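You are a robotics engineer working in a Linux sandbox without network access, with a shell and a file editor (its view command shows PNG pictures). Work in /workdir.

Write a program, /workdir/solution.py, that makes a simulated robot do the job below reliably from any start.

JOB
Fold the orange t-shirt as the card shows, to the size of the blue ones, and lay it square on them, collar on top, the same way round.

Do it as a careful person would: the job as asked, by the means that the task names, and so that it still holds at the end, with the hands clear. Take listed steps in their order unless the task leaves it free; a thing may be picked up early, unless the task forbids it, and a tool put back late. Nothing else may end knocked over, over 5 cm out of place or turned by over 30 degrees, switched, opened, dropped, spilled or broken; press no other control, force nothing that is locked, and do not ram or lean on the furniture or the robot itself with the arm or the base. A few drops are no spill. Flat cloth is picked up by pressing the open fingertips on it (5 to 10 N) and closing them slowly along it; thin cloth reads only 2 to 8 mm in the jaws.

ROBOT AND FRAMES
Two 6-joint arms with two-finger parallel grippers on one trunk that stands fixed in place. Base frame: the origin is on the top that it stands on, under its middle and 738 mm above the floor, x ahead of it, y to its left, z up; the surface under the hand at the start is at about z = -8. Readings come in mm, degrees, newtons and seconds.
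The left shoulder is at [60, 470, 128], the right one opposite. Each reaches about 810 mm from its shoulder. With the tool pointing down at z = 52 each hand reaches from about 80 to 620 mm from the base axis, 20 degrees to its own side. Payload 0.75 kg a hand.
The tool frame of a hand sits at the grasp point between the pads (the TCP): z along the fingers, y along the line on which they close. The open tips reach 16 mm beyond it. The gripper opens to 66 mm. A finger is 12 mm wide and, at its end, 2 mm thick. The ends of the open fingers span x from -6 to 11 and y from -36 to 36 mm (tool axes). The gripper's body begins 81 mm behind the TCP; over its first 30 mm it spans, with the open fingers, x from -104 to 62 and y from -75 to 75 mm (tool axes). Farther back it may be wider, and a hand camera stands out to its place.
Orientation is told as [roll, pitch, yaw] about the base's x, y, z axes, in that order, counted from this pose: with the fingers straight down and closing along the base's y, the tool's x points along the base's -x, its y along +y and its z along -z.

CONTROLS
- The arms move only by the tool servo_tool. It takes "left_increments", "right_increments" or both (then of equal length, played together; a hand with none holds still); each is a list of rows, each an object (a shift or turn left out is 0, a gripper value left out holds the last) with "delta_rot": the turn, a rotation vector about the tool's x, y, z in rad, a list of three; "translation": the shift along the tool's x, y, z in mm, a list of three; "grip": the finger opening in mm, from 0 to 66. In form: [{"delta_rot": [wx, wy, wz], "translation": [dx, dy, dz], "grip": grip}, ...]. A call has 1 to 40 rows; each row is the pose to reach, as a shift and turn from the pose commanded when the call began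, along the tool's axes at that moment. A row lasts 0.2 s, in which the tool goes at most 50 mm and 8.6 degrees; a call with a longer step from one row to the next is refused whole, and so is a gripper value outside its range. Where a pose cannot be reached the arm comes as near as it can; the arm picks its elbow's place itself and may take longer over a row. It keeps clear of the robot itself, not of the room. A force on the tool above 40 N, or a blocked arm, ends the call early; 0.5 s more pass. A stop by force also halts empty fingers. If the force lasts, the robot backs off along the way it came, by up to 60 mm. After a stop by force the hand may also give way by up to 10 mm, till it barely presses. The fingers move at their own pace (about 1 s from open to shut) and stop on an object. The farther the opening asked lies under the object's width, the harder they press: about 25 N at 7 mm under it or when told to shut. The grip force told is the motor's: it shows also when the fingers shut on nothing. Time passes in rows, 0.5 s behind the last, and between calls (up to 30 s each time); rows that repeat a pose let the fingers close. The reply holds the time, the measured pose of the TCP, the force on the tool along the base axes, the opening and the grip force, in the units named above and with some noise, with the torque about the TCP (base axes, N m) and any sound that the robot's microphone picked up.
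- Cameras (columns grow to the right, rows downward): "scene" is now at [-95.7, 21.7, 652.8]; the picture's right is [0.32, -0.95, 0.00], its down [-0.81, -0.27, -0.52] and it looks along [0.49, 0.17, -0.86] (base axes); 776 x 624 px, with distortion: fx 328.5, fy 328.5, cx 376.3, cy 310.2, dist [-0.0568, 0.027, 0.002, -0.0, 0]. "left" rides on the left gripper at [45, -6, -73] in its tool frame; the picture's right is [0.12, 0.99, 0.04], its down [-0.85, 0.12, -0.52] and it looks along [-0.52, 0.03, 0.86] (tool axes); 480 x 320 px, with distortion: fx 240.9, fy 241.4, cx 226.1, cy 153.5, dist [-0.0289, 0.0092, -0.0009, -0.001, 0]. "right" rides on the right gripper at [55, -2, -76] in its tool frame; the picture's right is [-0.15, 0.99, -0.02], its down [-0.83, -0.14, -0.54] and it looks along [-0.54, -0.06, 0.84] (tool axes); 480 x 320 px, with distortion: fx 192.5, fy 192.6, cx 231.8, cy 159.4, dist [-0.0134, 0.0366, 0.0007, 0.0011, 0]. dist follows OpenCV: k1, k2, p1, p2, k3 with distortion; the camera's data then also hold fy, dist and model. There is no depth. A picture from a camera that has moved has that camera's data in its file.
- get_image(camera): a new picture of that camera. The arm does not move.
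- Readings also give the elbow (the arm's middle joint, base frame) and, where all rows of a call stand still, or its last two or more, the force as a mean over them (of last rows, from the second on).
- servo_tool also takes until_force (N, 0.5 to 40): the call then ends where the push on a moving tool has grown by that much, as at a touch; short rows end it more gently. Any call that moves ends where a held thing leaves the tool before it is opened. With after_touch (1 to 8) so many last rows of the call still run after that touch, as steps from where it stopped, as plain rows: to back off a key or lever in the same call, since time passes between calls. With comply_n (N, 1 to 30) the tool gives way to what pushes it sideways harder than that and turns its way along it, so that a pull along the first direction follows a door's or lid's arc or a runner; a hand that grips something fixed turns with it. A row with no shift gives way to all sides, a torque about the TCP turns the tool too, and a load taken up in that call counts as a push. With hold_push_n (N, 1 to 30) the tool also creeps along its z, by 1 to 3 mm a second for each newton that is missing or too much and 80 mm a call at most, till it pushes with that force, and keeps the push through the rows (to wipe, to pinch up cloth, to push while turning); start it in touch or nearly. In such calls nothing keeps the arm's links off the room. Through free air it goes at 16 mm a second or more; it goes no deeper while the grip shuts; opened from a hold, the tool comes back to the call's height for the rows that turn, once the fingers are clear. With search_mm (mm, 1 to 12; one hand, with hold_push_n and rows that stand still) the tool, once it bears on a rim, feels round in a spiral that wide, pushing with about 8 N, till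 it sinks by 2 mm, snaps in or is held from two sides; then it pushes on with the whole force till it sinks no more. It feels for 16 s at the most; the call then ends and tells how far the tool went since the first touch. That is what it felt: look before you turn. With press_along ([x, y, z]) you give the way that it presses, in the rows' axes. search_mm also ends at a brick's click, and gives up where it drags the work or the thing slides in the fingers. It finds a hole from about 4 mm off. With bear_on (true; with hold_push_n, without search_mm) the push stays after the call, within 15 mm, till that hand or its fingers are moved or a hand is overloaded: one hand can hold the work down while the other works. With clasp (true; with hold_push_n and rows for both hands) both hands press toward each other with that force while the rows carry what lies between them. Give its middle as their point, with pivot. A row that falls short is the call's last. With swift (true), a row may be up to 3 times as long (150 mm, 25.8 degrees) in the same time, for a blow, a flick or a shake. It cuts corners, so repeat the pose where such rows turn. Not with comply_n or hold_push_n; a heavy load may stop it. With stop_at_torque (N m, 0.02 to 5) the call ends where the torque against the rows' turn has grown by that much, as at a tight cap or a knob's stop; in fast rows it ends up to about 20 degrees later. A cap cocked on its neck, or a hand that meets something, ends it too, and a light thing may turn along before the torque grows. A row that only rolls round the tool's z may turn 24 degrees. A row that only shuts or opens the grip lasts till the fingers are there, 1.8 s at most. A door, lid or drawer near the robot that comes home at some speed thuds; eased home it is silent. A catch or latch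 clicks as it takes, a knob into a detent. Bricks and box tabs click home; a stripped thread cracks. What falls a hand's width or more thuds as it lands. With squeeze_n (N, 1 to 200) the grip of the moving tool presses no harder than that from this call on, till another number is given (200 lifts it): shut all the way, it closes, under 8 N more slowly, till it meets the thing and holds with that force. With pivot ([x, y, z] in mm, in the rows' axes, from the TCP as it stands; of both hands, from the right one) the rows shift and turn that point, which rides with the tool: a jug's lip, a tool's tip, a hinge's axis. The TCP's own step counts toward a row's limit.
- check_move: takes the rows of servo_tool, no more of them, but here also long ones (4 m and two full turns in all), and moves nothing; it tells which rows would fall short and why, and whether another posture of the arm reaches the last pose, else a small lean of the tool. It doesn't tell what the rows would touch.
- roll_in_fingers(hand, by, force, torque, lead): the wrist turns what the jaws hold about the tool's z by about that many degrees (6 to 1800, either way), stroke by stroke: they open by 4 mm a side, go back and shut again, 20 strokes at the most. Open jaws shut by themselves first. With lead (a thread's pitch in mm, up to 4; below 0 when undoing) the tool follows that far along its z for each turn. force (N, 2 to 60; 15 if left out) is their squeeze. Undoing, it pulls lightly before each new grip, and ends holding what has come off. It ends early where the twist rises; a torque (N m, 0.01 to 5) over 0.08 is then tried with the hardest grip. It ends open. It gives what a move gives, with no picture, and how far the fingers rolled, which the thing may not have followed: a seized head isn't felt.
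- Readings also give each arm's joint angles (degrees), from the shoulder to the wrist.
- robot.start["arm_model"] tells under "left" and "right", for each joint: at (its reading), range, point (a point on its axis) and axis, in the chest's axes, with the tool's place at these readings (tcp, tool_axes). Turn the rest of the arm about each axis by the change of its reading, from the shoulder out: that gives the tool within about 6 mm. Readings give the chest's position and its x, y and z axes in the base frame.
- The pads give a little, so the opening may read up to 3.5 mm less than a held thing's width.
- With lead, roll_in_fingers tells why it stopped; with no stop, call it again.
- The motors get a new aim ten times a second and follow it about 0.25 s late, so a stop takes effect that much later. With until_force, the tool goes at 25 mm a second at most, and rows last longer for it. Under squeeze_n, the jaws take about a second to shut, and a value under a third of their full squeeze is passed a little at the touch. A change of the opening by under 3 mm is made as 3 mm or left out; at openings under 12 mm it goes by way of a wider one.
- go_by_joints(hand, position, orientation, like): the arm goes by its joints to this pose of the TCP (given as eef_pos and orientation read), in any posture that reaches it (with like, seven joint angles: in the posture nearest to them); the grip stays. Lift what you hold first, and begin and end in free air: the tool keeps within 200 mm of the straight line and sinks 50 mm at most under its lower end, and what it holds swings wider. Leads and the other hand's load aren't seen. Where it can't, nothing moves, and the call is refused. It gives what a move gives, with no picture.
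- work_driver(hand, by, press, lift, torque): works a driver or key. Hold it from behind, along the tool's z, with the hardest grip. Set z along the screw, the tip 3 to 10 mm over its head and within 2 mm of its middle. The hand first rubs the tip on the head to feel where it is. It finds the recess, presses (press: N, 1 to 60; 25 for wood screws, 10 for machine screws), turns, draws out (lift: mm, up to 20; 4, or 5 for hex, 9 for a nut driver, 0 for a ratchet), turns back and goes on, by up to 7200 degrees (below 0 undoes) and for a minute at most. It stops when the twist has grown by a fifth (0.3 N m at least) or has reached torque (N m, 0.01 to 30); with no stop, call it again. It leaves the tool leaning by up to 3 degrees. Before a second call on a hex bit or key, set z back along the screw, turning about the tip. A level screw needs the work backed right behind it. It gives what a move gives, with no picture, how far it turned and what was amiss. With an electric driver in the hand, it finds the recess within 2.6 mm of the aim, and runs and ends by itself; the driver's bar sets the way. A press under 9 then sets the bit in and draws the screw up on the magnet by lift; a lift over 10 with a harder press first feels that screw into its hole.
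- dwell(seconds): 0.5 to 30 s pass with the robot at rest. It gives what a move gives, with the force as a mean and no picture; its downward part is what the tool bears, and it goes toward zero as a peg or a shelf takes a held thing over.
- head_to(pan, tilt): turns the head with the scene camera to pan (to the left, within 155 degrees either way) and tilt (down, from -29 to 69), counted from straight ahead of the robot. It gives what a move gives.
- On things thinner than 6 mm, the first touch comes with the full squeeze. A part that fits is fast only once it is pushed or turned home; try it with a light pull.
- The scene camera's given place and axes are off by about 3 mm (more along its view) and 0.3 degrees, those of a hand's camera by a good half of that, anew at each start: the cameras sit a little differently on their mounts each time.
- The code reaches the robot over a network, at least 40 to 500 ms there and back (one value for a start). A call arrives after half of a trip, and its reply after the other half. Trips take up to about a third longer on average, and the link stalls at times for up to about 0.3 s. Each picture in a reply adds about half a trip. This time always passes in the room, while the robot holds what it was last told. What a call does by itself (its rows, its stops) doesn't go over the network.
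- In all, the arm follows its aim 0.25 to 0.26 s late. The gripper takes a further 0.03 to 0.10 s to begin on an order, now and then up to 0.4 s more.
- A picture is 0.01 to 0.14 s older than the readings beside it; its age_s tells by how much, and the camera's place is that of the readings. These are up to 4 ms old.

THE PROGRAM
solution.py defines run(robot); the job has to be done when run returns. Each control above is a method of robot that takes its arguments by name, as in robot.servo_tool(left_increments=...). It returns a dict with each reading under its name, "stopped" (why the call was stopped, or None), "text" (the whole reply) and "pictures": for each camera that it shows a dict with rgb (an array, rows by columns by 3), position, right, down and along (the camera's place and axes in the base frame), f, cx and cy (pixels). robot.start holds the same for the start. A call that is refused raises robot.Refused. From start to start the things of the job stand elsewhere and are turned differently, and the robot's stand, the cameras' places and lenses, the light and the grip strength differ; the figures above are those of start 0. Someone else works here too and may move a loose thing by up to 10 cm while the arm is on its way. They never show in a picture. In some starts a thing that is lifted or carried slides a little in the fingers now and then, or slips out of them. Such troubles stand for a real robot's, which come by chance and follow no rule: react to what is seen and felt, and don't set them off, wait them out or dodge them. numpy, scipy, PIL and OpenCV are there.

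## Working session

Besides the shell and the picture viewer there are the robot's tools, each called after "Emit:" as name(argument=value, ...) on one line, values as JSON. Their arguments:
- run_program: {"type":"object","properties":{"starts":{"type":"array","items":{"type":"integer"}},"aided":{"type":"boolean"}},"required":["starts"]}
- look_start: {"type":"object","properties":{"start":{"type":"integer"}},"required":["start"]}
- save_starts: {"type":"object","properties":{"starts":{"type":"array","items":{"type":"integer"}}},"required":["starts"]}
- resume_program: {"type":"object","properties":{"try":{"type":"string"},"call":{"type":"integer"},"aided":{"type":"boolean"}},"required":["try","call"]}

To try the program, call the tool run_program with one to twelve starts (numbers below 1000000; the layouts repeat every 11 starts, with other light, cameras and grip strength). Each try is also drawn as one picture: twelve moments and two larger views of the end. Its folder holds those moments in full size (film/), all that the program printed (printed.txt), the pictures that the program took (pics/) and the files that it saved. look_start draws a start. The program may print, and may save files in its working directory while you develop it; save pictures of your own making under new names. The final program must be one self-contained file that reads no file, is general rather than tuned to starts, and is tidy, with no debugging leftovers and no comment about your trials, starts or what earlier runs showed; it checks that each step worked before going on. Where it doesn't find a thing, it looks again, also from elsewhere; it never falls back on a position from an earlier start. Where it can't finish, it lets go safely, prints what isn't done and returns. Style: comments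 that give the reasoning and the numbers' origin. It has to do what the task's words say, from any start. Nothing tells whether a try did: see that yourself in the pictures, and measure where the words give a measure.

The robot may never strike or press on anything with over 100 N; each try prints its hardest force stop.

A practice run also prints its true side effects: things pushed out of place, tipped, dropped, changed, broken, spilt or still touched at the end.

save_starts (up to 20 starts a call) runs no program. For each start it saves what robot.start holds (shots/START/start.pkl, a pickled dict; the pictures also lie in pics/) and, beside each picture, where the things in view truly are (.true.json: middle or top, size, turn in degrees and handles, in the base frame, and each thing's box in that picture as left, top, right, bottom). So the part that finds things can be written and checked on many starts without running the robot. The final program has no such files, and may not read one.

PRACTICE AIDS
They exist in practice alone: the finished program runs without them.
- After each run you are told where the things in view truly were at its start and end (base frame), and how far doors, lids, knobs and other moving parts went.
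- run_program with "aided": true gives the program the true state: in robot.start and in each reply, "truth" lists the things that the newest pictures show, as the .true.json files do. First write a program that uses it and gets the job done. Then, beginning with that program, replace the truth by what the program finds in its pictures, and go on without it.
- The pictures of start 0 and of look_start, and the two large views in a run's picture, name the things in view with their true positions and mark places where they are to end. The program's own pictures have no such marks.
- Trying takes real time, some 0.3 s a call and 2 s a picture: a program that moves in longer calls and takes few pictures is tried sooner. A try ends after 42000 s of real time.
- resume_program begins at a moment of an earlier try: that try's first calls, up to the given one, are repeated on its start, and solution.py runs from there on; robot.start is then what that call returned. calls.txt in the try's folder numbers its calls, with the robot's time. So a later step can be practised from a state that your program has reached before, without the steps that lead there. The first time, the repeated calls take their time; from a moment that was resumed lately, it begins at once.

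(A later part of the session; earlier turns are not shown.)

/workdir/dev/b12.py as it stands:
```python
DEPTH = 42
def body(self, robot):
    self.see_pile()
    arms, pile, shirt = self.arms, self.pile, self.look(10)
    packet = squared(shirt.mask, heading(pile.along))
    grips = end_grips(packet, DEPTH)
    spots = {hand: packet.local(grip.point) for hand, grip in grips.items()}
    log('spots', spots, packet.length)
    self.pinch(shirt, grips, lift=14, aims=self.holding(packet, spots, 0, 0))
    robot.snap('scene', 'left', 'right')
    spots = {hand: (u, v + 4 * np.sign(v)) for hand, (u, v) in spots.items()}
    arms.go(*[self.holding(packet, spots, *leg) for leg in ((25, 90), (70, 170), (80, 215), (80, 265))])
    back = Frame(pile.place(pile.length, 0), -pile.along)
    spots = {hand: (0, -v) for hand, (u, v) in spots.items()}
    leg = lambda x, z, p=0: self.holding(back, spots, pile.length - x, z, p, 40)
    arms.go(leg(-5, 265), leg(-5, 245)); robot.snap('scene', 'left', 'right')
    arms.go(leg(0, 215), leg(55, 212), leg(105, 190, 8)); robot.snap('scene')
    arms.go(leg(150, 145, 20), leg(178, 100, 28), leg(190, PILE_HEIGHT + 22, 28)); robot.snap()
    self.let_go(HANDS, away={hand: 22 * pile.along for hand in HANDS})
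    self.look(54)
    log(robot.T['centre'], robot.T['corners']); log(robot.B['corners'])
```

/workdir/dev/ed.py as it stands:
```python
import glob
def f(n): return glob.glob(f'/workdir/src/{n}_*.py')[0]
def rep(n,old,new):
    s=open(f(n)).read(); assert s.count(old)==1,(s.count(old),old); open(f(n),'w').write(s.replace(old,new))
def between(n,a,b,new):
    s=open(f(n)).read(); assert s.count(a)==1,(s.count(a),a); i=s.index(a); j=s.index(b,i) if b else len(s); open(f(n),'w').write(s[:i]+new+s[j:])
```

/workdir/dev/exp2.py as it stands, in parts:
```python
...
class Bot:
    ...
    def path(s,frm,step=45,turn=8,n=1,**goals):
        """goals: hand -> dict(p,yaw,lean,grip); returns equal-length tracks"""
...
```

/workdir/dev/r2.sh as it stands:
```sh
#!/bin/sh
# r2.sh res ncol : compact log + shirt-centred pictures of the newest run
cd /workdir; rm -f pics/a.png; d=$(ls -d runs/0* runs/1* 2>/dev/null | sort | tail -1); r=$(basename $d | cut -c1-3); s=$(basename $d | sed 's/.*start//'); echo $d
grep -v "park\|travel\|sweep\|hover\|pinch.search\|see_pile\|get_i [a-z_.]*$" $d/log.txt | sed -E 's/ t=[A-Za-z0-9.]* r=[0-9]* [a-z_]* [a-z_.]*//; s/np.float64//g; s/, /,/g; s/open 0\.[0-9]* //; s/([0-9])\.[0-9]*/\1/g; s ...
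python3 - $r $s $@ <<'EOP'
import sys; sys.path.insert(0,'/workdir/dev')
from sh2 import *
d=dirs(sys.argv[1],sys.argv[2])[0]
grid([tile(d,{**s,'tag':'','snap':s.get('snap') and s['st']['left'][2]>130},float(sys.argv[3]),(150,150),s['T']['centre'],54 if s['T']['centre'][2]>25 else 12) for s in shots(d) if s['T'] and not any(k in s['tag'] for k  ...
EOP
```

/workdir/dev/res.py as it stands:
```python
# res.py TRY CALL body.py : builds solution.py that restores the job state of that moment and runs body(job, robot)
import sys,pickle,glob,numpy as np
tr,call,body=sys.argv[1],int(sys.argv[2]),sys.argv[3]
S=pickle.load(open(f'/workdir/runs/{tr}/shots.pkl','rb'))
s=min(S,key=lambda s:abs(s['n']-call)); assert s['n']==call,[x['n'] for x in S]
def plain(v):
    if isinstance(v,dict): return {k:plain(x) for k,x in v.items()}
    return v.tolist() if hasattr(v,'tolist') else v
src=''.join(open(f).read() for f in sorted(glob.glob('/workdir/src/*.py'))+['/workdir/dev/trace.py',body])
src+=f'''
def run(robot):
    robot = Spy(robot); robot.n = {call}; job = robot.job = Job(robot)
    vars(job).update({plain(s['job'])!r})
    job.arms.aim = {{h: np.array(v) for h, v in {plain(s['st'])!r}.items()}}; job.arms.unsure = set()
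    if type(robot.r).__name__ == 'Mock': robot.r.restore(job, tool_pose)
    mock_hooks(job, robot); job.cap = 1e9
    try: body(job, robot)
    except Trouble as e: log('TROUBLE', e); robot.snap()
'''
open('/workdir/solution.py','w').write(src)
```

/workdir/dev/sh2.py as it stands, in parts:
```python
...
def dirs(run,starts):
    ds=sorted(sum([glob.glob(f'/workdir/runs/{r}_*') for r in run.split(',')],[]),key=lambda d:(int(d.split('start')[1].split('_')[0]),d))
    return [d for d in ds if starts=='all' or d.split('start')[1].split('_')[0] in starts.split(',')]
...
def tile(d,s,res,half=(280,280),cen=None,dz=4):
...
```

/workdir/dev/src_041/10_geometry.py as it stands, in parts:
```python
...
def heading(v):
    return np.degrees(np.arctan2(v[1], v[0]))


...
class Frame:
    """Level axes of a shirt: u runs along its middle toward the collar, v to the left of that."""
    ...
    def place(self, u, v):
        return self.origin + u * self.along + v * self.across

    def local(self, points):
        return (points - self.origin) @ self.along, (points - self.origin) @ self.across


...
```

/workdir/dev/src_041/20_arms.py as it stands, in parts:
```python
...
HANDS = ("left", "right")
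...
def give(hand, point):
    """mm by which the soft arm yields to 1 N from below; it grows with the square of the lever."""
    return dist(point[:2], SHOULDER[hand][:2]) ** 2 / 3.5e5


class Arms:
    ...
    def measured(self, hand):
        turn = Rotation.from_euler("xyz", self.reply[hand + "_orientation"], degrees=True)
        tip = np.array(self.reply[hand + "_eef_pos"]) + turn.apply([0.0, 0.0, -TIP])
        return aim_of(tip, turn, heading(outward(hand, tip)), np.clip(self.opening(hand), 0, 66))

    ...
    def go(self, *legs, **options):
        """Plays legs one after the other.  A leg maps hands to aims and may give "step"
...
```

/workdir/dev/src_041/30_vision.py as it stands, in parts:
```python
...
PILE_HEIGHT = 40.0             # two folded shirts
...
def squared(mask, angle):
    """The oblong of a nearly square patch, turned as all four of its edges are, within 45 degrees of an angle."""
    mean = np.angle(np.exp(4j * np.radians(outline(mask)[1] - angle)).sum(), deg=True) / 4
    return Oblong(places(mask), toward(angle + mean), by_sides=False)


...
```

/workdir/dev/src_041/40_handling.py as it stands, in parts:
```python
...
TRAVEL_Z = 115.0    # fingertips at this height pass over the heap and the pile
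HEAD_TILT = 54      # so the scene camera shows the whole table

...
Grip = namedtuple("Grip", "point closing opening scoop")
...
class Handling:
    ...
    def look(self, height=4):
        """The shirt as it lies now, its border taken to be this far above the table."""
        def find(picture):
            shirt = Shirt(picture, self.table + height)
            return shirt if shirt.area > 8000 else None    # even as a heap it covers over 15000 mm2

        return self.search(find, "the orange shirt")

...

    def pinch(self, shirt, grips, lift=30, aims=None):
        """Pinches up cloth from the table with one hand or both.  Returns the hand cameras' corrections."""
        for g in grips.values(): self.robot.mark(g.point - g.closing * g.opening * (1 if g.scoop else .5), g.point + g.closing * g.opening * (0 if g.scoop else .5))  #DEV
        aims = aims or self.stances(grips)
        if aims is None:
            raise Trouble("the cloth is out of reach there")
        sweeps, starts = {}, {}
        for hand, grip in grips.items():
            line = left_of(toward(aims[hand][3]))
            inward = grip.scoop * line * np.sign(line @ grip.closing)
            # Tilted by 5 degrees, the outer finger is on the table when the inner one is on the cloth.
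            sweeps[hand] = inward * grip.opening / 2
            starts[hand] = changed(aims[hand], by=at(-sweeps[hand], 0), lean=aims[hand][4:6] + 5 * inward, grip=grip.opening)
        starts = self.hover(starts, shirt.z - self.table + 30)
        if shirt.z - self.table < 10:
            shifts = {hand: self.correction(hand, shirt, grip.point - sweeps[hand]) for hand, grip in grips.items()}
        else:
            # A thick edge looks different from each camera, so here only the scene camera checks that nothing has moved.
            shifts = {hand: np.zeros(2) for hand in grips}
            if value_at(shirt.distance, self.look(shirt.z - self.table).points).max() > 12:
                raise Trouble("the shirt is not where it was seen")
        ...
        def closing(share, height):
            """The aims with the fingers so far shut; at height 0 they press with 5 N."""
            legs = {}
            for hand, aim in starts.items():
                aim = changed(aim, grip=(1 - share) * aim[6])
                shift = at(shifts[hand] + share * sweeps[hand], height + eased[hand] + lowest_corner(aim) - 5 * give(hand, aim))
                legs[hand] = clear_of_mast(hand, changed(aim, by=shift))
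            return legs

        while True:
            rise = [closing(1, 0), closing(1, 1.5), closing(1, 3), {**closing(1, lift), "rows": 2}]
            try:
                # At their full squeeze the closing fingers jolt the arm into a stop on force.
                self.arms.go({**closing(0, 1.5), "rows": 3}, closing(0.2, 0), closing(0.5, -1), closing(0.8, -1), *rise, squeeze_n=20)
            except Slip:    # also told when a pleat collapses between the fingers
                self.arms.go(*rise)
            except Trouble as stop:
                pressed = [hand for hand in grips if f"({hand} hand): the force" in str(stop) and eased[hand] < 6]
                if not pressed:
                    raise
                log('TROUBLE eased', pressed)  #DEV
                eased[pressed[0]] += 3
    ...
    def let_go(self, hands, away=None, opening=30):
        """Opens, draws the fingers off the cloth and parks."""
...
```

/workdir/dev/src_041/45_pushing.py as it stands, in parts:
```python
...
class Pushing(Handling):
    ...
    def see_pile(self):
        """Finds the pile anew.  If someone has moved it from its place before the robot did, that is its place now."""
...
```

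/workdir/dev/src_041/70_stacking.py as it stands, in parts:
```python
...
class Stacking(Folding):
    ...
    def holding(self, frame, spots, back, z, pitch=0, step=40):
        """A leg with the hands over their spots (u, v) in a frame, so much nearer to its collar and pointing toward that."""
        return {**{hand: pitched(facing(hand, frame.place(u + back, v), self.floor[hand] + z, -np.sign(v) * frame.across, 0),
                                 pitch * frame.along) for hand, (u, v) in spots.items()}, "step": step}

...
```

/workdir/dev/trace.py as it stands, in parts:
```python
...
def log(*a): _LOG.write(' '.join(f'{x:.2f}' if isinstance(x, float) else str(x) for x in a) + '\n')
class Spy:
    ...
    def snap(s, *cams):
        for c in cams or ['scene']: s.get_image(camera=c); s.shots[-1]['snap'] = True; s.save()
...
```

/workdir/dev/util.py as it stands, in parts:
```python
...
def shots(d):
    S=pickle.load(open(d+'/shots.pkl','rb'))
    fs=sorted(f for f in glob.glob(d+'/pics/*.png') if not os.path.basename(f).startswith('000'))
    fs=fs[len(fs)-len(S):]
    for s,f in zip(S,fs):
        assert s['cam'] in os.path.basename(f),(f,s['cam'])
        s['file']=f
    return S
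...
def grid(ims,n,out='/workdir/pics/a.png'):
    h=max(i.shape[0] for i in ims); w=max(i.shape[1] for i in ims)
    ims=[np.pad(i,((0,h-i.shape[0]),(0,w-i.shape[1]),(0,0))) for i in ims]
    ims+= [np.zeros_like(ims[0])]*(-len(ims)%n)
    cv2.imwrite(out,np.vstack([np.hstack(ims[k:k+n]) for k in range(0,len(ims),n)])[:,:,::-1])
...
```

View /workdir/pics/a.png

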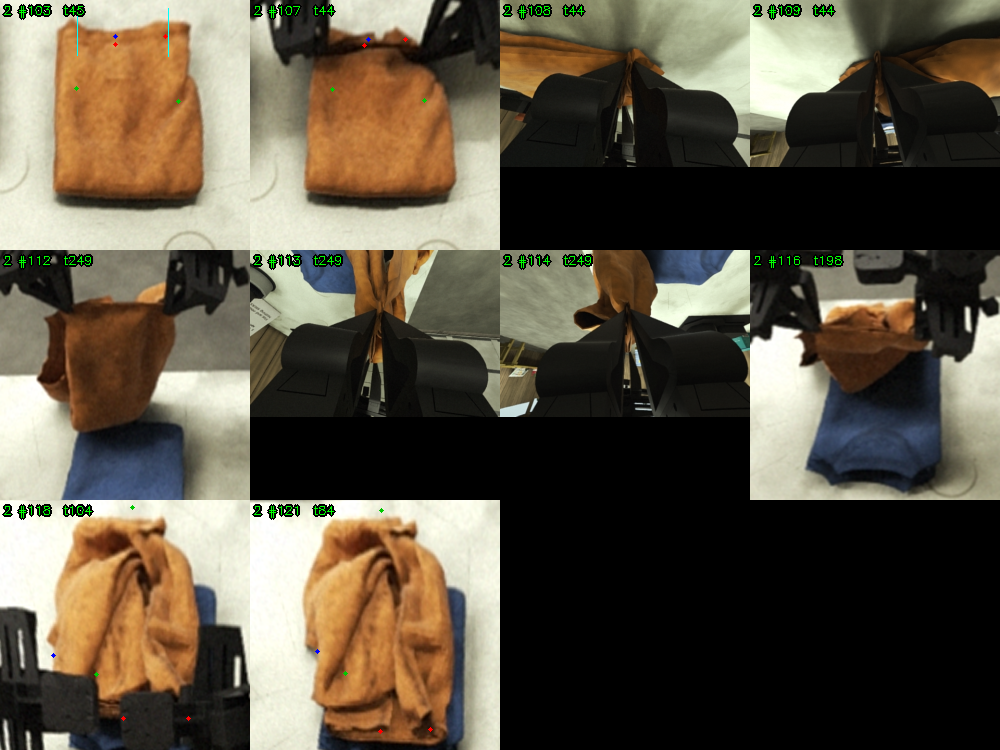

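```bash
cd /workdir && for f in 4 5 6 7 8 9; do echo "== b$f"; cut -c1-190 dev/b$f.py | head -32; done; ls runs | tr '\n' ' '
```

```text
== b4
def body(job, robot):
    arms = job.arms; shirt = job.look(14); pile = job.pile = find_pile(shirt.picture, job.table)
    def pair(c, phi, z):
        return {h: np.array([*(c + SIDE[h] * 62 * toward(phi)), job.floor[h] + z, phi - 90 - 90 * SIDE[h], *(-26 * SIDE[h] * toward(phi)), 60.]) for h in HANDS}
    def stroke(c0, c1, p0, p1):
        arms.go(pair(c0, p0, 80), {**pair(c0, p0, 6), 'step': 30}, *[{**pair(c0 + k * (c1 - c0), p0 + k * (p1 - p0), 6), 'step': 25} for k in np.linspace(0, 1, 7)])
        robot.snap()
        job.park()
    stroke(shirt.points.mean(0), np.array([300, -100.]), 60, 150)
    shirt = job.look(14)
    stroke(shirt.points.mean(0), np.array([300, -170.]), 60, 150)
    job.look(14)
    # curved push
    L = 'left'; goal = np.array([320, 130.]); turn = 50.
    way = goal - pile.middle; d = toward(heading(way) - turn / 2); n = pile.across
    through = pile.middle - left_of(d) * np.radians(turn) / np.linalg.norm(way) * 75**2
    contact = through - d * ((through - pile.middle) @ n + pile.width / 2) / (d @ n)
    log('contact', contact, pile.local(contact))
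    def aim(k, back=0, z=7):
        r = contact - back * n - pile.middle
        p = pile.middle + k * way + np.linalg.norm(r) * toward(heading(r) + k * turn)
        return {L: np.array([*p, job.floor[L] + z, heading(n) + k * turn, *(25 * toward(heading(n) + k * turn)), 66.]), 'step': 30}
    arms.go({**aim(0, 22, 80), 'step': 48}, aim(0, 22), *[aim(k) for k in np.linspace(0, 1, 6)])
    robot.snap()
    arms.go(aim(1, 20), aim(1, 20, 80)); job.park()
    p = find_pile(job.picture(), job.table); log('pile', p.middle, heading(p.along), robot.B)
== b5
def body(job, robot):
    arms = job.arms; shirt = job.look(14); job.pile = find_pile(shirt.picture, job.table)
    job.pinch_options = dict(squeeze_n=20)
    job.correction = lambda hand, *a: np.array({'left': (2, 1.5), 'right': (-4, 4.5)}[hand])
    packet = Oblong(shirt.points, [1, 0])
    grips = job.end_grips(shirt, packet, -1, 30)
    log('grips', [g.point for g in grips.values()])
    shifts = job.pinch(shirt, grips, lift=14, aims={h: np.array([*grips[h].point, job.floor[h], -90 * SIDE[h], 0, -SIDE[h] * 25, 0]) for h in HANDS})
    robot.snap()
    base = {h: changed(arms.aim[h], lean=[0, -25 * SIDE[h]], yaw=-90 * SIDE[h], by=[0, 3 * SIDE[h], 0]) for h in HANDS}
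    def leg(x, z, lean=0):
        return {**{h: pitched(changed(base[h], to=[x], z=job.floor[h] + z), [lean, 0]) for h in HANDS}, 'step': 32}
    arms.go(leg(290, 100), leg(300, 235))
    robot.snap('scene', 'left')
    arms.go(leg(300, 200), leg(330, 170, -12), leg(390, 115, -25), leg(450, 50, -30), leg(475, 18, -30))
    robot.snap('scene')
    job.let_go(HANDS, away={hand: np.array([35., 0]) for hand in HANDS}, opening=30)
    job.look(14)
== b6
def body(job, robot):
    job.see_pile(); job.home = Frame(job.pile.middle, job.pile.along)
    if type(robot.r).__name__ == 'Mock': job.fold(100)
    job.swap_places()
    job.attempt(job.turn_over_onto_pile, tries=1)
    job.look(54)
    job.attempt(job.pat, tries=1)
    job.look(54)
    job.slide_pile(job.home, lambda rest: rest < 28)
== b7
def body(job, robot):
    arms = job.arms; shirt = job.look(14); job.see_pile()
    grips = {'left': edge_grip(np.array([380, 78.]), np.array([0, -1.]), 32), 'right': edge_grip(np.array([380, -96.]), np.array([0, 1.]), 44)}
    def aim(hand, x, z, lean, turn, out=0):
        return np.array([x, grips[hand].point[1] + SIDE[hand] * out, job.floor[hand] + z, -SIDE[hand] * turn, 0, -SIDE[hand] * lean, 0])
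    for h in HANDS:
        job.pinch(shirt, {h: grips[h]}, lift=14, aims={h: aim(h, 380, 0, 0, 0)})
        arms.go({h: aim(h, 380, 30, 45, 0)})
        shirt.distance[:] = 0
    robot.snap()
    def leg(*a): return {**{h: aim(h, *a, 5) for h in HANDS}, 'step': 32}
    arms.go(leg(378, 60, 60, 20), leg(375, 120, 65, 60), leg(390, 205, 65, 90))
    robot.snap()
    arms.go(leg(375, 150, 65, 110), leg(315, 100, 65, 140), leg(255, 50, 60, 170), leg(230, 22, 50, 180))
    robot.snap('scene', 'left')
    job.let_go(HANDS, away={hand: np.array([0, 60. * SIDE[hand]]) for hand in HANDS}, opening=26)
    job.look(14)
== b8
def body(job, robot):
    job.see_pile(); job.home = Frame(job.pile.middle, job.pile.along)
    if type(robot.r).__name__ == 'Mock': job.fold(100)
    job.swap_places()
    job.attempt(job.turn_over_onto_pile, tries=1)
    job.look(54)
    log(robot.T['centre'], robot.T['corners']); log(robot.B['corners'])
    job.slide_pile(job.home, lambda way, turn: np.linalg.norm(way) < 25 and abs(turn) < 14)
    log(robot.T['centre'], robot.T['corners']); log(robot.B['corners'])
== b9
def body(job, robot):
    arms = job.arms
    def drag(hand, z, by, turn, ahead=30, opening=66):
        job.see_pile(); p = job.pile; log('BLUE', robot.Bs); by = np.array(by, float); turn = turn or .01
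        pole = p.middle + by / 2 + left_of(by) / 2 / np.tan(np.radians(turn) / 2)
        d = toward(heading(by) - turn / 2)
        spot = p.middle + unit(p.middle - pole) * 75**2 / dist(p.middle, pole) + ahead * d
        log('spot', Frame(p.middle, p.along).local(spot), 'goal', p.middle + by, heading(p.along) + turn)
        arm = heading(outward(hand, p.middle + by / 2)); yaw = arm + wrap(heading(d) + turn / 2 - arm, 180) - turn / 2
        leg = lambda k, h, step=30: {hand: np.array([*(pole + dist(spot, pole) * toward(heading(spot - pole) + k * turn)), job.floor[hand] + h, yaw + k * turn, 0, 0, opening]), 'step': step}
        job.travel({hand: leg(0, 115)[hand]})
        arms.go(leg(0, 55, 45), leg(0, z))
        arms.go(*[leg(k, z + 3) for k in np.linspace(0, 1, 8)[1:]])
        arms.go(leg(1, 100, 40)); job.park([hand])
    drag('left', 27, (20, -200), 80)
    drag('left', 27, (0, -170), -80)
    drag('left', 27, (-20, 370), 0, 40)
    job.see_pile(); log('BLUE', robot.Bs)
002_start1 003_start6 004_start0 004_start10 004_start2 004_start4 004_start7 004_start9 005_start4 005_start6 005_start7 005_start9 006_start0 006_start1 006_start10 006_start17 006_start2 006_start3 006_start4 006_start5 006_start6 006_start7 006_start8 006_start9 007_start2 008_start2 009_start0 009_start1 009_start10 009_start17 009_start2 009_start3 009_start4 009_start5 009_start6 009_start7 009_start8 009_start9 010_start0 010_start1 010_start10 010_start17 010_start2 010_start3 010_start4 010_start5 010_start6 010_start7 010_start8 010_start9 011_start0 011_start1 011_start10 011_start17 011_start2 011_start3 011_start4 011_start5 011_start6 011_start7 011_start8 011_start9 012_start6 013_start7 014_start6 015_start6 016_start6 017_start6 018_start6 019_start6 020_start6 021_start6 022_start6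 023_start6 024_start6 025_start6 026_start6 027_start6 028_start6 029_start6 030_start6 031_start6 032_start6 033_start6 034_start6 035_start6 036_start6 037_start6 038_start6 039_start0 039_start1 039_start10 039_start11 039_start2 039_start3 039_start4 039_start5 039_start6 039_start7 039_start8 039_start9 040_start6 041_start0 041_start1 041_start10 041_start13 041_start2 041_start3 041_start4 041_start5 041_start6 041_start7 041_start8 041_start9 042_start2 043_start2 mock_start0 mock_start1 mock_start10 mock_start17 mock_start2 mock_start3 mock_start4 mock_start5 mock_start6 mock_start7 mock_start8 mock_start9 
```

```bash
cd /workdir && python3 - <<'E'
import sys; sys.path.insert(0,'dev')
from ed import *
rep(40,"def pinch(self, shirt, grips, lift=30, aims=None):","def pinch(self, shirt, grips, lift=30, aims=None, tilt=5):")
rep(40,"lean=aims[hand][4:6] + 5 * inward","lean=aims[hand][4:6] + tilt * inward")
E
sed -i 's/aims=self.holding(packet, spots, 0, 0))/aims=self.holding(packet, spots, 0, 0), tilt=TILT)/; s/^DEPTH = 42/DEPTH = 48; TILT = 16/' dev/b12.py && python3 dev/res.py 041_start2 101 dev/b12.py && head -3 dev/b12.py
```

```text
DEPTH = 48; TILT = 16
def body(self, robot):
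    self.see_pile()
```

Emit:
resume_program(try="041_start2", call=101, aided=true)

```text
start 2: the program ran to its end; ended at 212 s after 20 calls; force stops 0; side effects: cp pile was pushed out of place; picture: runs/044_start2/film.png
truly, at the start (base frame, mm): orange t-shirt middle [322.0, -84.0, 22.0], its own corners (two of the hem, then the upper outer ends) [[342.0, -37.0, -5.0], [336.0, -102.0, -6.0], [341.0, -170.0, -6.0], [286.0, -18.0, -6.0]], the middle of its top edge [306.0, -139.0, 15.0], 20% lying open; folded blue t-shirt middle [297.0, 303.0, 23.0]; folded blue t-shirt middle [289.0, 306.0, 3.0]
truly, at the end (base frame, mm): orange t-shirt middle [337.0, 81.0, 48.0], its own corners (two of the hem, then the upper outer ends) [[247.0, 48.0, 71.0], [236.0, 84.0, 48.0], [298.0, 132.0, 44.0], [379.0, -1.0, 62.0]], the middle of its top edge [269.0, 119.0, 68.0], 23% lying open; folded blue t-shirt middle [315.0, 65.0, 19.0]; folded blue t-shirt middle [307.0, 72.0, 1.0]
```

```bash
cd /workdir && sh dev/r2.sh 1.2 4
```

```text
runs/044_start2
pile [328 65] 176 165 210
103 [[379,-232,-1],[370,-171,-2],[317,-125,3],[301,-247,3],[379,-171,-5]] top 37 B [[315,65,19],[307,72,2]]
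spots {'right': ((41),(49)),'left': ((39),(-59))} 205
106 | l [ 366 -125 2 -88 -11 -34 4] g21 F[ 14 -16 6] | r [ 354 -235 3 89 -16 26 3] g21 F[10 3 1]
107 [[375,-224,-2],[381,-172,6],[331,-128,4],[305,-240,2],[384,-167,2]] top 35 B [[315,65,19],[307,72,2]]
110 | l [ 270 -124 225 -89 2 -32 4] g20 F[ 2 -4 -5] | r [ 268 -239 247 90 -1 25 3] g21 F[ 1 -1 -7]
111 | l [444 123 227 -92 -2 -24 4] g21 F[ 7 -5 6] | r [437 5 230 86 4 30 3] g22 F[-6 -6 -2]
112 [[498,2,227],[470,82,226],[433,124,176],[534,65,88],[473,130,203]] top 245 B [[315,65,19],[307,72,2]]
115 | l [332 127 170 -95 4 -25 4] g20 F[ 9 -8 2] | r [323 13 162 89 7 24 3] g22 F[ 9 15 1]
116 [[381,8,171],[348,83,180],[344,129,114],[442,16,71],[365,134,156]] top 185 B [[315,65,19],[307,72,1]]
117 | l [247 133 52 -98 24 -27 4] g22 F[-1 -1 4] | r [241 15 53 93 27 24 3] g21 F[0 2 4]
118 [[270,19,96],[243,85,62],[296,132,41],[377,0,62],[274,134,67]] top 107 B [[315,65,19],[307,72,1]]
119 | l [ 225 140 119 -100 23 -26 29] g0 F[ 1 -1 -7] | r [219 14 110 94 27 23 29] g0 F[ 0 1 -8]
121 [[247,48,71],[236,84,48],[298,132,44],[379,-1,62],[269,119,68]] top 103 B [[315,65,19],[307,72,1]]
[337,81,48] [[223,15,54],[426,3,41],[376,168,37],[221,147,37]]
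[[426,-7,15],[428,127,15],[235,162,13],[198,9,16]]
```

View /workdir/pics/a.png

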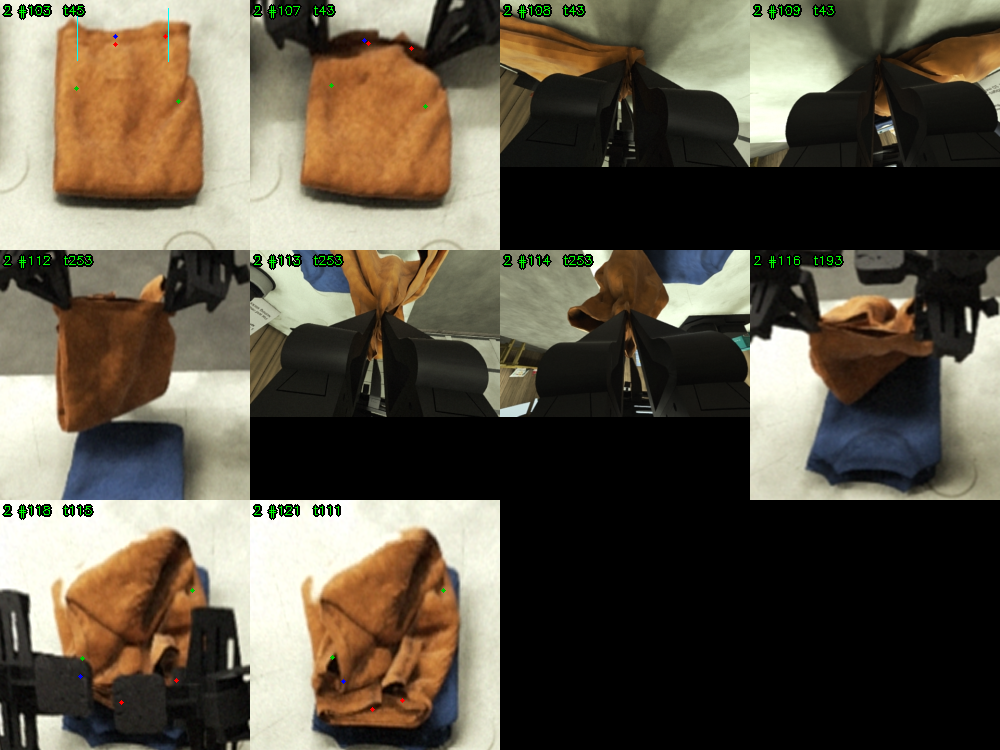

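```bash
cd /workdir && cat dev/sh2.py && python3 - <<'E'
import sys; sys.path.insert(0,'/workdir/dev')
from sh2 import *
T=[]
for st in (2,0,1,5,6,10):
    d=dirs('041',str(st))[0]
    S=[s for s in shots(d) if s['cam']=='scene' and 'fold_hem_up' in s['tag'] and 'pinch' not in s['tag']]
    if S: T.append(tile(d,S[0],1.3,(240,125),(335,0),8))
grid(T,6)
E
```

```text
# usage: sh2.py RUN starts res ncol selector   selector: python expr on (S, k, s) list -> indexes
import sys; sys.path.insert(0,'/workdir/dev')
from util import *
def dirs(run,starts):
    ds=sorted(sum([glob.glob(f'/workdir/runs/{r}_*') for r in run.split(',')],[]),key=lambda d:(int(d.split('start')[1].split('_')[0]),d))
    return [d for d in ds if starts=='all' or d.split('start')[1].split('_')[0] in starts.split(',')]
def air(s): return any(v[2]>60 and v[-1]<1 for v in s['st'].values())
def tile(d,s,res,half=(280,280),cen=None,dz=4):
    p=load(s)
    if s['cam']!='scene':
        k=2*half[1]/res/480; im=cv2.resize(p['rgb'],None,fx=k,fy=k,interpolation=cv2.INTER_AREA)
    elif air(s) and s.get('snap'):
        c=project(p,np.mean([v[:3]-[0,0,min(v[2]/2,130)] for v in s['st'].values() if v[-1]<1],0)); r=int(half[1]*.62)
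        im=cv2.resize(cv2.getRectSubPix(p['rgb'],(2*r,int(2*r*half[0]/half[1])),(float(c[0]),float(c[1]))),(int(2*half[1]/res),int(2*half[0]/res)),interpolation=cv2.INTER_CUBIC)
    else:
        c=cen if cen is not None else (np.array(s['T']['centre']) if s.get('T') else s.get('cen',(320,0)))
        if half[0]>=270: c=(320,c[1])
        im=topdown(p,s.get('z',-5)+dz,c[0]-half[0],c[0]+half[0],c[1]-half[1],c[1]+half[1],res); f=lambda q:(int((c[1]+half[1]-q[1])/res),int((c[0]+half[0]-q[0])/res))
        if s.get('T'):
            for q,col in zip(s['T']['own_corners']+[s['T']['neck']],[(255,0,0)]*2+[(0,200,0)]*2+[(0,0,255)]): cv2.circle(im,f(q),2,col,-1)
        for m in s.get('marks',[]):
            cv2.polylines(im,[np.array([f(q) for q in m],np.int32)],False,(0,255,255),1)
    return label(im,d.split('start')[1]+f" #{s.get('n','')} "+s['tag'][-18:]+(f" t{s['T']['top_z']-s['z']:.0f}" if s.get('T') else ''),.4)
```

View /workdir/pics/a.png

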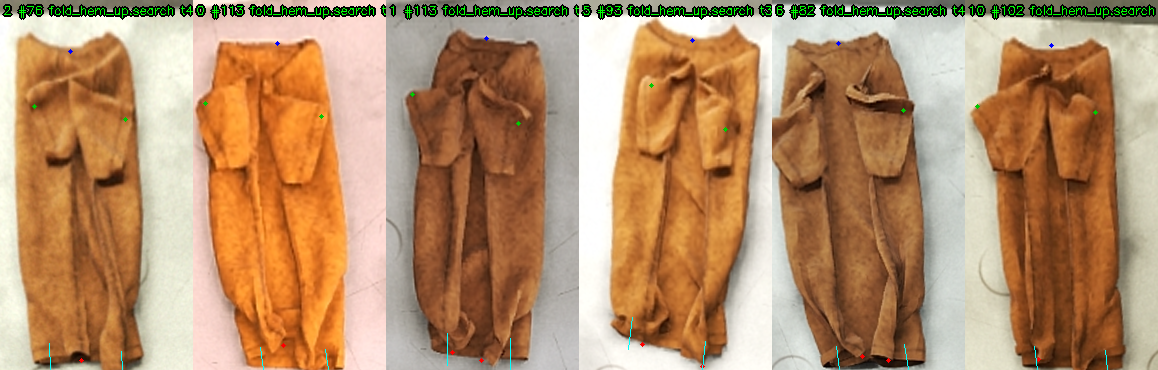

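```bash
cd /workdir && python3 - <<'E'
import sys; sys.path.insert(0,'/workdir/dev')
from sh2 import *
T=[]
for st in (2,0,5,10):
    d=dirs('041',str(st))[0]
    for k in ('fold_left','fold_right'):
        S=[s for s in shots(d) if s['cam']=='scene' and k in s['tag'] and 'pinch' not in s['tag']]
        if S: T.append(tile(d,S[0],1.7,(250,250),(335,0),4))
grid(T,4)
E
for s in 2 0 5 10; do grep -E "^(spread|fold|edge|size)" runs/041_start$s/log.txt | tail -6 | cut -c1-120; done
```

```text
spread [127.8  -7.3] 5.40 w 309.56 l 423.58 sl 215.76 miss 1.0
fold 84.40 65.82
edge [111.3   8.6] 4.81 [78.2 82.9]
fold 85.92 60.34
size [311.2  23.1] 1.86 w 155.18 l 415.39 beyond 15.02 fill 0.98
size [415.8  21.5] -0.14 w 168.51 l 207.55 beyond 5.62 fill 0.97
spread [103.    3.1] 2.39 w 302.50 l 424.99 sl 190.08 miss 5.0
fold 59.86 55.27
edge [95.7 10.7] 1.78 [98.5 67.1]
fold 91.62 55.12
size [306.8  17.8] 6.63 w 169.95 l 423.97 beyond 7.78 fill 0.93
size [416.5  34.8] -1.13 w 172.58 l 204.78 beyond 5.57 fill 0.98
spread [119.   -6.9] -0.13 w 306.51 l 423.47 sl 202.41 miss 0.0
fold 84.01 61.55
edge [116.8   0.9] -1.59 [88.  91.8]
fold 83.44 66.66
size [327.3  -6.6] -6.50 w 170.52 l 407.81 beyond 14.94 fill 0.96
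size [426.4 -21.2] -14.43 w 183.85 l 205.24 beyond 20.32 fill 0.98
spread [116.9  -4.6] 2.55 w 312.51 l 412.42 sl 192.37 miss 0.0
fold 65.35 61.80
edge [104.8  11.7] 0.31 [89.4 67. ]
fold 88.02 58.16
size [303.2   6.2] 5.65 w 154.03 l 416.18 beyond 20.26 fill 1.00
size [416.1  19.3] 0.83 w 167.05 l 205.52 beyond 14.92 fill 0.98
```

View /workdir/pics/a.png

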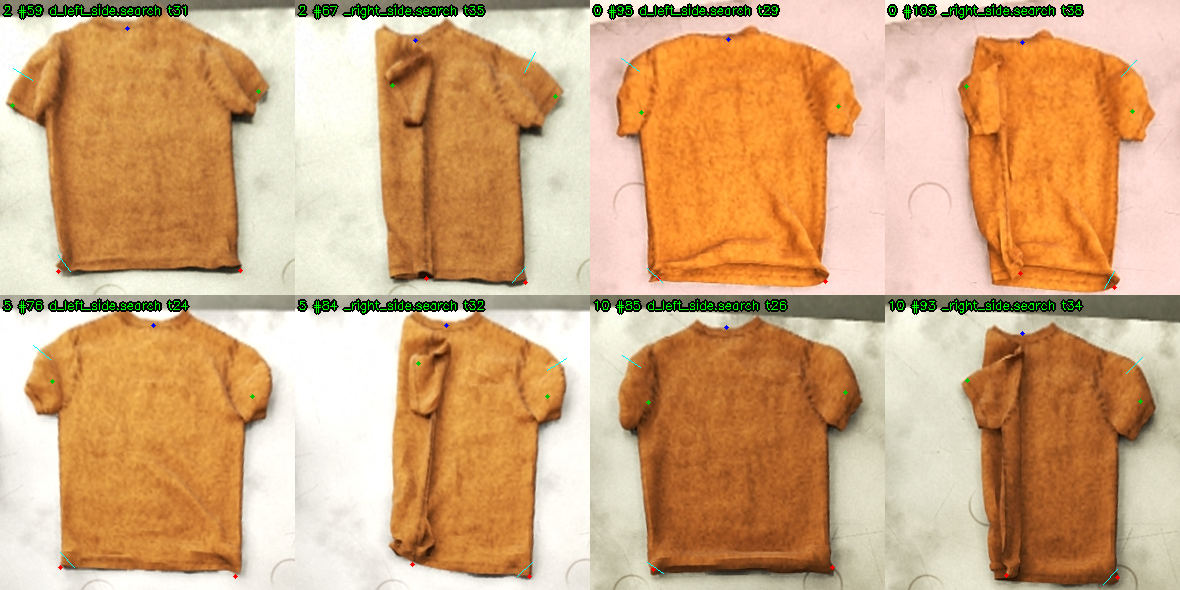

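```bash
cd /workdir && cat > dev/b13.py <<'E'
DEPTH = 48; TILT = 14
def body(self, robot):
    self.see_pile()
    arms, pile, shirt = self.arms, self.pile, self.look(10)
    packet = squared(shirt.mask, heading(pile.along))
    v0 = packet.local(np.array(robot.T['neck'][:2]))[1]
    spots = {'right': (44, v0 + 50), 'left': (50, v0 - 54)}
    grips = {hand: Grip(packet.place(*spots[hand]), packet.along, 64, True) for hand in HANDS}
    log('spots', spots, packet.length)
    self.pinch(shirt, grips, lift=14, aims=self.holding(packet, spots, 0, 0), tilt=TILT)
    robot.snap('scene')
    spots = {hand: (40, 55 * np.sign(v)) for hand, (u, v) in spots.items()}
    arms.go(*[self.holding(packet, spots, *leg) for leg in ((25, 90), (70, 170), (80, 215), (80, 265))])
    back = Frame(pile.place(pile.length, 0), -pile.along)
    spots = {hand: (0, -v) for hand, (u, v) in spots.items()}
    leg = lambda x, z, p=0: self.holding(back, spots, pile.length - x, z, p, 40)
    arms.go(leg(-5, 265), leg(-5, 245)); robot.snap('scene', 'left', 'right')
    arms.go(leg(0, 215), leg(55, 212), leg(105, 190, 8)); robot.snap('scene')
    arms.go(leg(150, 145, 20), leg(178, 100, 28), leg(190, PILE_HEIGHT + 22, 28)); robot.snap()
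    self.let_go(HANDS, away={hand: 22 * pile.along for hand in HANDS})
    self.look(54)
    log(robot.T['centre'], robot.T['corners']); log(robot.B['corners'])
E
python3 dev/res.py 041_start2 101 dev/b13.py
```

```text
(no output)
```

Emit:
resume_program(try="041_start2", call=101, aided=true)

```text
start 2: the program ran to its end; ended at 212 s after 18 calls; force stops 0; side effects: cp pile was pushed out of place; picture: runs/045_start2/film.png
truly, at the start (base frame, mm): orange t-shirt middle [322.0, -84.0, 22.0], its own corners (two of the hem, then the upper outer ends) [[342.0, -37.0, -5.0], [336.0, -102.0, -6.0], [341.0, -170.0, -6.0], [286.0, -18.0, -6.0]], the middle of its top edge [306.0, -139.0, 15.0], 20% lying open; folded blue t-shirt middle [297.0, 303.0, 23.0]; folded blue t-shirt middle [289.0, 306.0, 3.0]
truly, at the end (base frame, mm): orange t-shirt middle [353.0, 75.0, 48.0], its own corners (two of the hem, then the upper outer ends) [[231.0, 13.0, 58.0], [365.0, 115.0, 71.0], [317.0, 47.0, 47.0], [449.0, 126.0, 43.0]], the middle of its top edge [323.0, 170.0, 32.0], 25% lying open; folded blue t-shirt middle [315.0, 65.0, 19.0]; folded blue t-shirt middle [307.0, 72.0, 1.0]
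```

```bash
cd /workdir && sh dev/r2.sh 1.2 4
```

```text
runs/045_start2
pile [328 65] 176 165 210
103 [[379,-232,-1],[370,-171,-2],[317,-125,3],[301,-247,3],[379,-171,-5]] top 37 B [[315,65,19],[307,72,2]]
spots {'right': (44,(35)),'left': (50,(-68))} 205
GAP 9 246
106 | l [ 370 -107 -2 -87 -11 -28 2] g5 F[ 7 -2 4] | r [ 356 -221 8 89 -13 26 6 ] g16 F[11 3 8]
107 [[355,-229,8],[376,-174,-2],[323,-124,3],[308,-243,3],[382,-167,-5]] top 36 B [[315,65,19],[307,72,2]]
GAP 9 157
108 | l [ 270 -134 226 -89 3 -34 2] g4 F[ 2 -2 -6] | r [ 269 -242 245 90 -1 25 5] g15 F[ 2 2 -7]
109 | l [444 117 220 -92 -2 -24 2] g5 F[ 15 -10 5] | r [436 4 231 86 4 30 5] g16 F[1 1 4]
110 [[438,-2,234],[504,44,101],[405,73,146],[529,78,69],[466,145,153]] top 255 B [[315,65,19],[307,72,2]]
113 | l [330 120 168 -95 4 -25 2] g5 F[11 -9 1] | r [324 9 162 88 7 23 5] g15 F[10 16 2]
114 [[327,4,169],[451,54,97],[343,58,68],[467,129,40],[349,146,98]] top 189 B [[315,65,19],[307,72,1]]
115 | l [248 125 53 -98 24 -27 2] g5 F[ 0 -1 5] | r [240 11 50 92 27 24 5] g16 F[1 2 6]
116 [[235,12,61],[362,114,81],[314,49,45],[438,127,57],[312,162,34]] top 101 B [[314,65,19],[307,72,1]]
117 | l [ 224 130 116 -100 23 -26 30 ] g0 F[ 0 -1 -7] | r [218 12 112 94 26 23 30] g0 F[ 1 2 -6]
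119 [[231,13,58],[365,115,71],[317,47,47],[449,126,43],[323,170,32]] top 95 B [[315,65,19],[307,72,1]]
[353,75,48] [[431,21,45],[457,118,40],[272,163,31],[220,-9,40]]
[[425,-7,15],[428,127,24],[236,162,14],[198,9,17]]
```

View /workdir/pics/a.png

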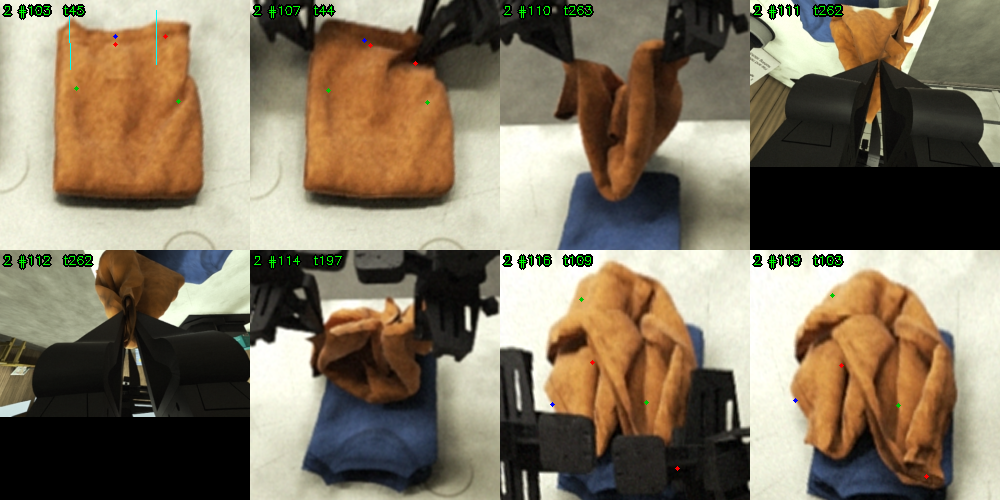

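```bash
cd /workdir && python3 - <<'E'
import sys; sys.path.insert(0,'/workdir/dev')
from sh2 import *
T=[]
for run in ('017','019','036','038'):
    d=dirs(run,'6')[0]
    S=[s for s in shots(d) if s['cam']=='scene' and s['T']]
    print(run,[(s['n'],s['tag'][-14:]) for s in S])
    for s in ([S[0]]+S[-4:] if run<'02' else [S[0]]): T.append(tile(d,{**s,'tag':run},1.5,(150,150),s['T']['centre'],12))
grid(T,6)
E
```

```text
017 [(106, 'body'), (110, 'body'), (111, '')]
019 [(113, 'body'), (117, 'body')]
036 [(133, 'ee_pile.search'), (134, 'body.search'), (136, 'y.pinch.search'), (140, 'body'), (143, 'body'), (146, 'body'), (149, 'body'), (152, 'body.search')]
038 [(133, 'ee_pile.search'), (134, 'body.search'), (136, 'y.pinch.search'), (139, 'body'), (141, 'body'), (144, 'body'), (146, 'body'), (149, 'body.search')]
```

View /workdir/pics/a.png

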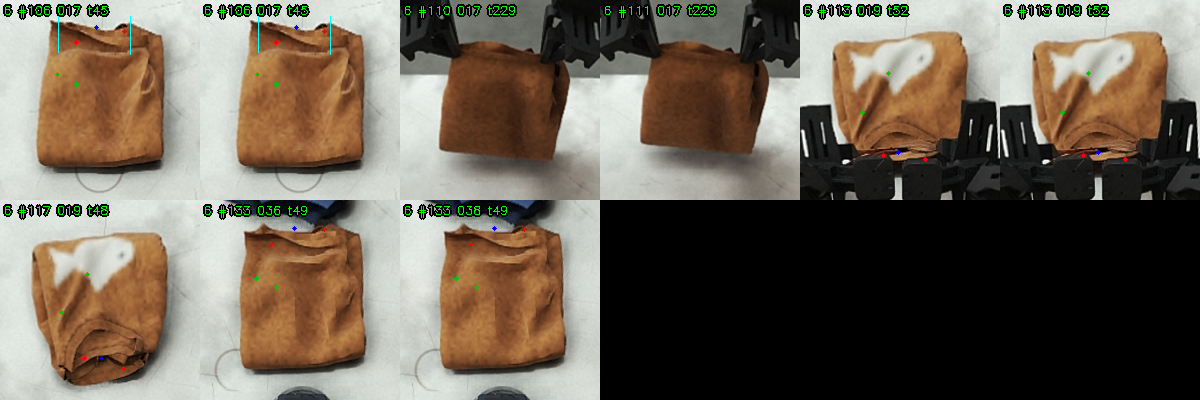

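```bash
cd /workdir && python3 - <<'E'
import sys; sys.path.insert(0,'dev')
from ed import *
rep(40,'''        while True:
            rise = [closing(1, 0)''','''        sags = {hand: self.arms.aim[hand][2] - self.arms.measured(hand)[2] for hand in grips}
        eased.update({hand: sags[hand] + 0.4 * (shirt.z - self.table) for hand in grips})
        for _ in range(4):
            self.arms.go({**closing(0, 0), "step": 14})
            lacking = {hand: 2 + PRESS * give(hand, starts[hand]) - (self.arms.measured(hand)[2] + sags[hand] - self.arms.aim[hand][2]) for hand in grips}
            log('press', [np.array([sags[h], give(h, starts[h]), eased[h], lacking[h]]) for h in grips])  #DEV
            eased.update({hand: eased[hand] - lacking[hand] for hand in grips})
            if all(lacking[hand] < 1 + 3 * give(hand, starts[hand]) for hand in grips):
                break
        while True:
            rise = [closing(1, 0)''')
rep(40,'''self.arms.go({**closing(0, 1.5), "rows": 3}, closing(0.2, 0)''','''self.arms.go(closing(0, 0), closing(0.2, 0)''')
rep(40,'''HEAD_TILT = 54 ''','''PRESS = 7.0         # N with which the fingertips bear on cloth that they pinch
HEAD_TILT = 54 ''')
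E
python3 - <<'E'
s=open('/workdir/dev/b13.py').read()
s=s.replace("TILT = 14","TILT = 0").replace("(44, v0 + 50), 'left': (50, v0 - 54)","(30, v0 + 54), 'left': (32, v0 - 52)").replace("packet.along, 64, True)","packet.along, 46, False)")
open('/workdir/dev/b13.py','w').write(s)
E
python3 dev/res.py 041_start2 101 dev/b13.py; for s in 0 2 3 4 5 9; do grep -h "get_i.*lay_by_hem \[" runs/041_start$s/log.txt | sed -E 's/.*lay_by_hem//; s/ open.*//' | head -3; done
```

```text
 [[350, -152, 435], [341, 119, 433], [354, 159, 121], [344, -142, 93], [339, 42, 33]]
 [[335, -162, 434], [347, 124, 458], [363, 178, 157], [322, -188, 130], [344, 50, 63]]
 [[335, -160, 438], [341, 137, 451], [302, 182, 124], [332, -176, 119], [355, 15, 44]]
 [[347, -142, 428], [343, 145, 442], [317, 205, 119], [327, -214, 139], [393, 3, 50]]
 [[326, -115, 426], [336, 132, 435], [324, 133, 104], [354, -166, 132], [325, -39, 56]]
 [[361, -121, 453], [335, 143, 457], [389, 150, 137], [395, -119, 157], [375, -13, 79]]
 [[346, 149, 447], [335, -150, 456], [283, -143, 130], [378, 148, 161], [370, 20, 64]]
 [[350, -146, 422], [329, 148, 437], [359, 161, 135], [368, -192, 159], [376, -38, 87]]
 [[337, -143, 430], [344, 145, 439], [360, 127, 129], [357, -172, 171], [370, -78, 95]]
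 [[326, -151, 422], [338, 148, 438], [347, 153, 93], [335, -140, 128], [361, -26, 47]]
 [[344, -129, 429], [332, 132, 436], [331, 152, 132], [409, -139, 144], [365, 4, 81]]
 [[348, -119, 439], [334, 127, 435], [344, 132, 112], [318, -144, 121], [387, -3, 58]]
```

Emit:
resume_program(try="041_start2", call=101, aided=true)

```text
start 2: the program ran to its end; ended at 215 s after 19 calls; force stops 0; side effects: cp pile was pushed out of place; picture: runs/046_start2/film.png
truly, at the start (base frame, mm): orange t-shirt middle [322.0, -84.0, 22.0], its own corners (two of the hem, then the upper outer ends) [[342.0, -37.0, -5.0], [336.0, -102.0, -6.0], [341.0, -170.0, -6.0], [286.0, -18.0, -6.0]], the middle of its top edge [306.0, -139.0, 15.0], 20% lying open; folded blue t-shirt middle [297.0, 303.0, 23.0]; folded blue t-shirt middle [289.0, 306.0, 3.0]
truly, at the end (base frame, mm): orange t-shirt middle [327.0, 73.0, 47.0], its own corners (two of the hem, then the upper outer ends) [[214.0, 20.0, 73.0], [206.0, 60.0, 54.0], [275.0, 103.0, 48.0], [440.0, 62.0, 22.0]], the middle of its top edge [302.0, 145.0, 43.0], 28% lying open; folded blue t-shirt middle [315.0, 65.0, 19.0]; folded blue t-shirt middle [307.0, 72.0, 1.0]
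```

```bash
cd /workdir && sh dev/r2.sh 1.2 4
```

```text
runs/046_start2
pile [328 65] 176 165 210
103 [[379,-232,-1],[370,-171,-2],[317,-125,3],[301,-247,3],[379,-171,-5]] top 37 B [[315,65,19],[307,72,2]]
spots {'right': (30,(39)),'left': (32,(-66))} 205
GAP 9 228
106 | l [ 358 -120 0 -89 0 -26 46] g1 F[ 4 -5 7] | r [ 364 -222 8 89 0 26 46] g1 F[ 0 -3 26]
press [array([ 9, 1,13, 4]),array([-0 , 0, 4 ,-5])]
GAP 8 228
107 | l [ 353 -121 -0 -89 -0 -25 5] g20 F[-3 6 0] | r [ 357 -226 9 89 -1 25 4] g20 F[ 2 2 -5]
108 [[384,-233,7],[383,-172,12],[332,-133,1],[317,-244,2],[387,-162,-5]] top 42 B [[315,65,19],[307,72,2]]
GAP 8 157
109 | l [ 270 -133 227 -89 3 -34 4] g21 F[ 10 -27 7] | r [ 269 -241 247 90 -1 25 4] g22 F[ 2 2 -6]
110 | l [444 114 225 -92 -2 -25 4] g22 F[ 9 -6 6] | r [437 4 231 86 4 30 4] g20 F[3 2 4]
111 [[469,9,249],[477,84,210],[431,99,191],[516,66,79],[449,129,179]] top 261 B [[315,65,19],[307,72,2]]
114 | l [333 118 170 -95 4 -25 4] g21 F[10 -9 2] | r [323 11 162 88 7 23 4] g21 F[10 15 3]
115 [[348,23,190],[368,81,167],[335,102,133],[461,78,10],[346,135,126]] top 202 B [[315,65,19],[307,72,1]]
116 | l [247 125 52 -99 24 -27 4] g20 F[ 0 -1 4] | r [241 13 52 92 27 25 4] g21 F[1 3 5]
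117 [[233,26,89],[271,78,75],[271,104,38],[436,61,33],[295,143,42]] top 94 B [[307,72,1],[315,65,19]]
118 | l [ 224 132 119 -100 23 -26 29] g0 F[ 1 -1 -7] | r [218 12 110 94 26 23 30] g0 F[ 0 1 -7]
120 [[214,20,73],[206,60,54],[275,103,48],[440,62,22],[302,145,43]] top 79 B [[315,65,19],[307,72,1]]
[327,73,47] [[197,-5,31],[424,14,37],[414,162,31],[194,121,43]]
[[425,-7,15],[428,127,24],[236,162,14],[222,-18,13]]
```

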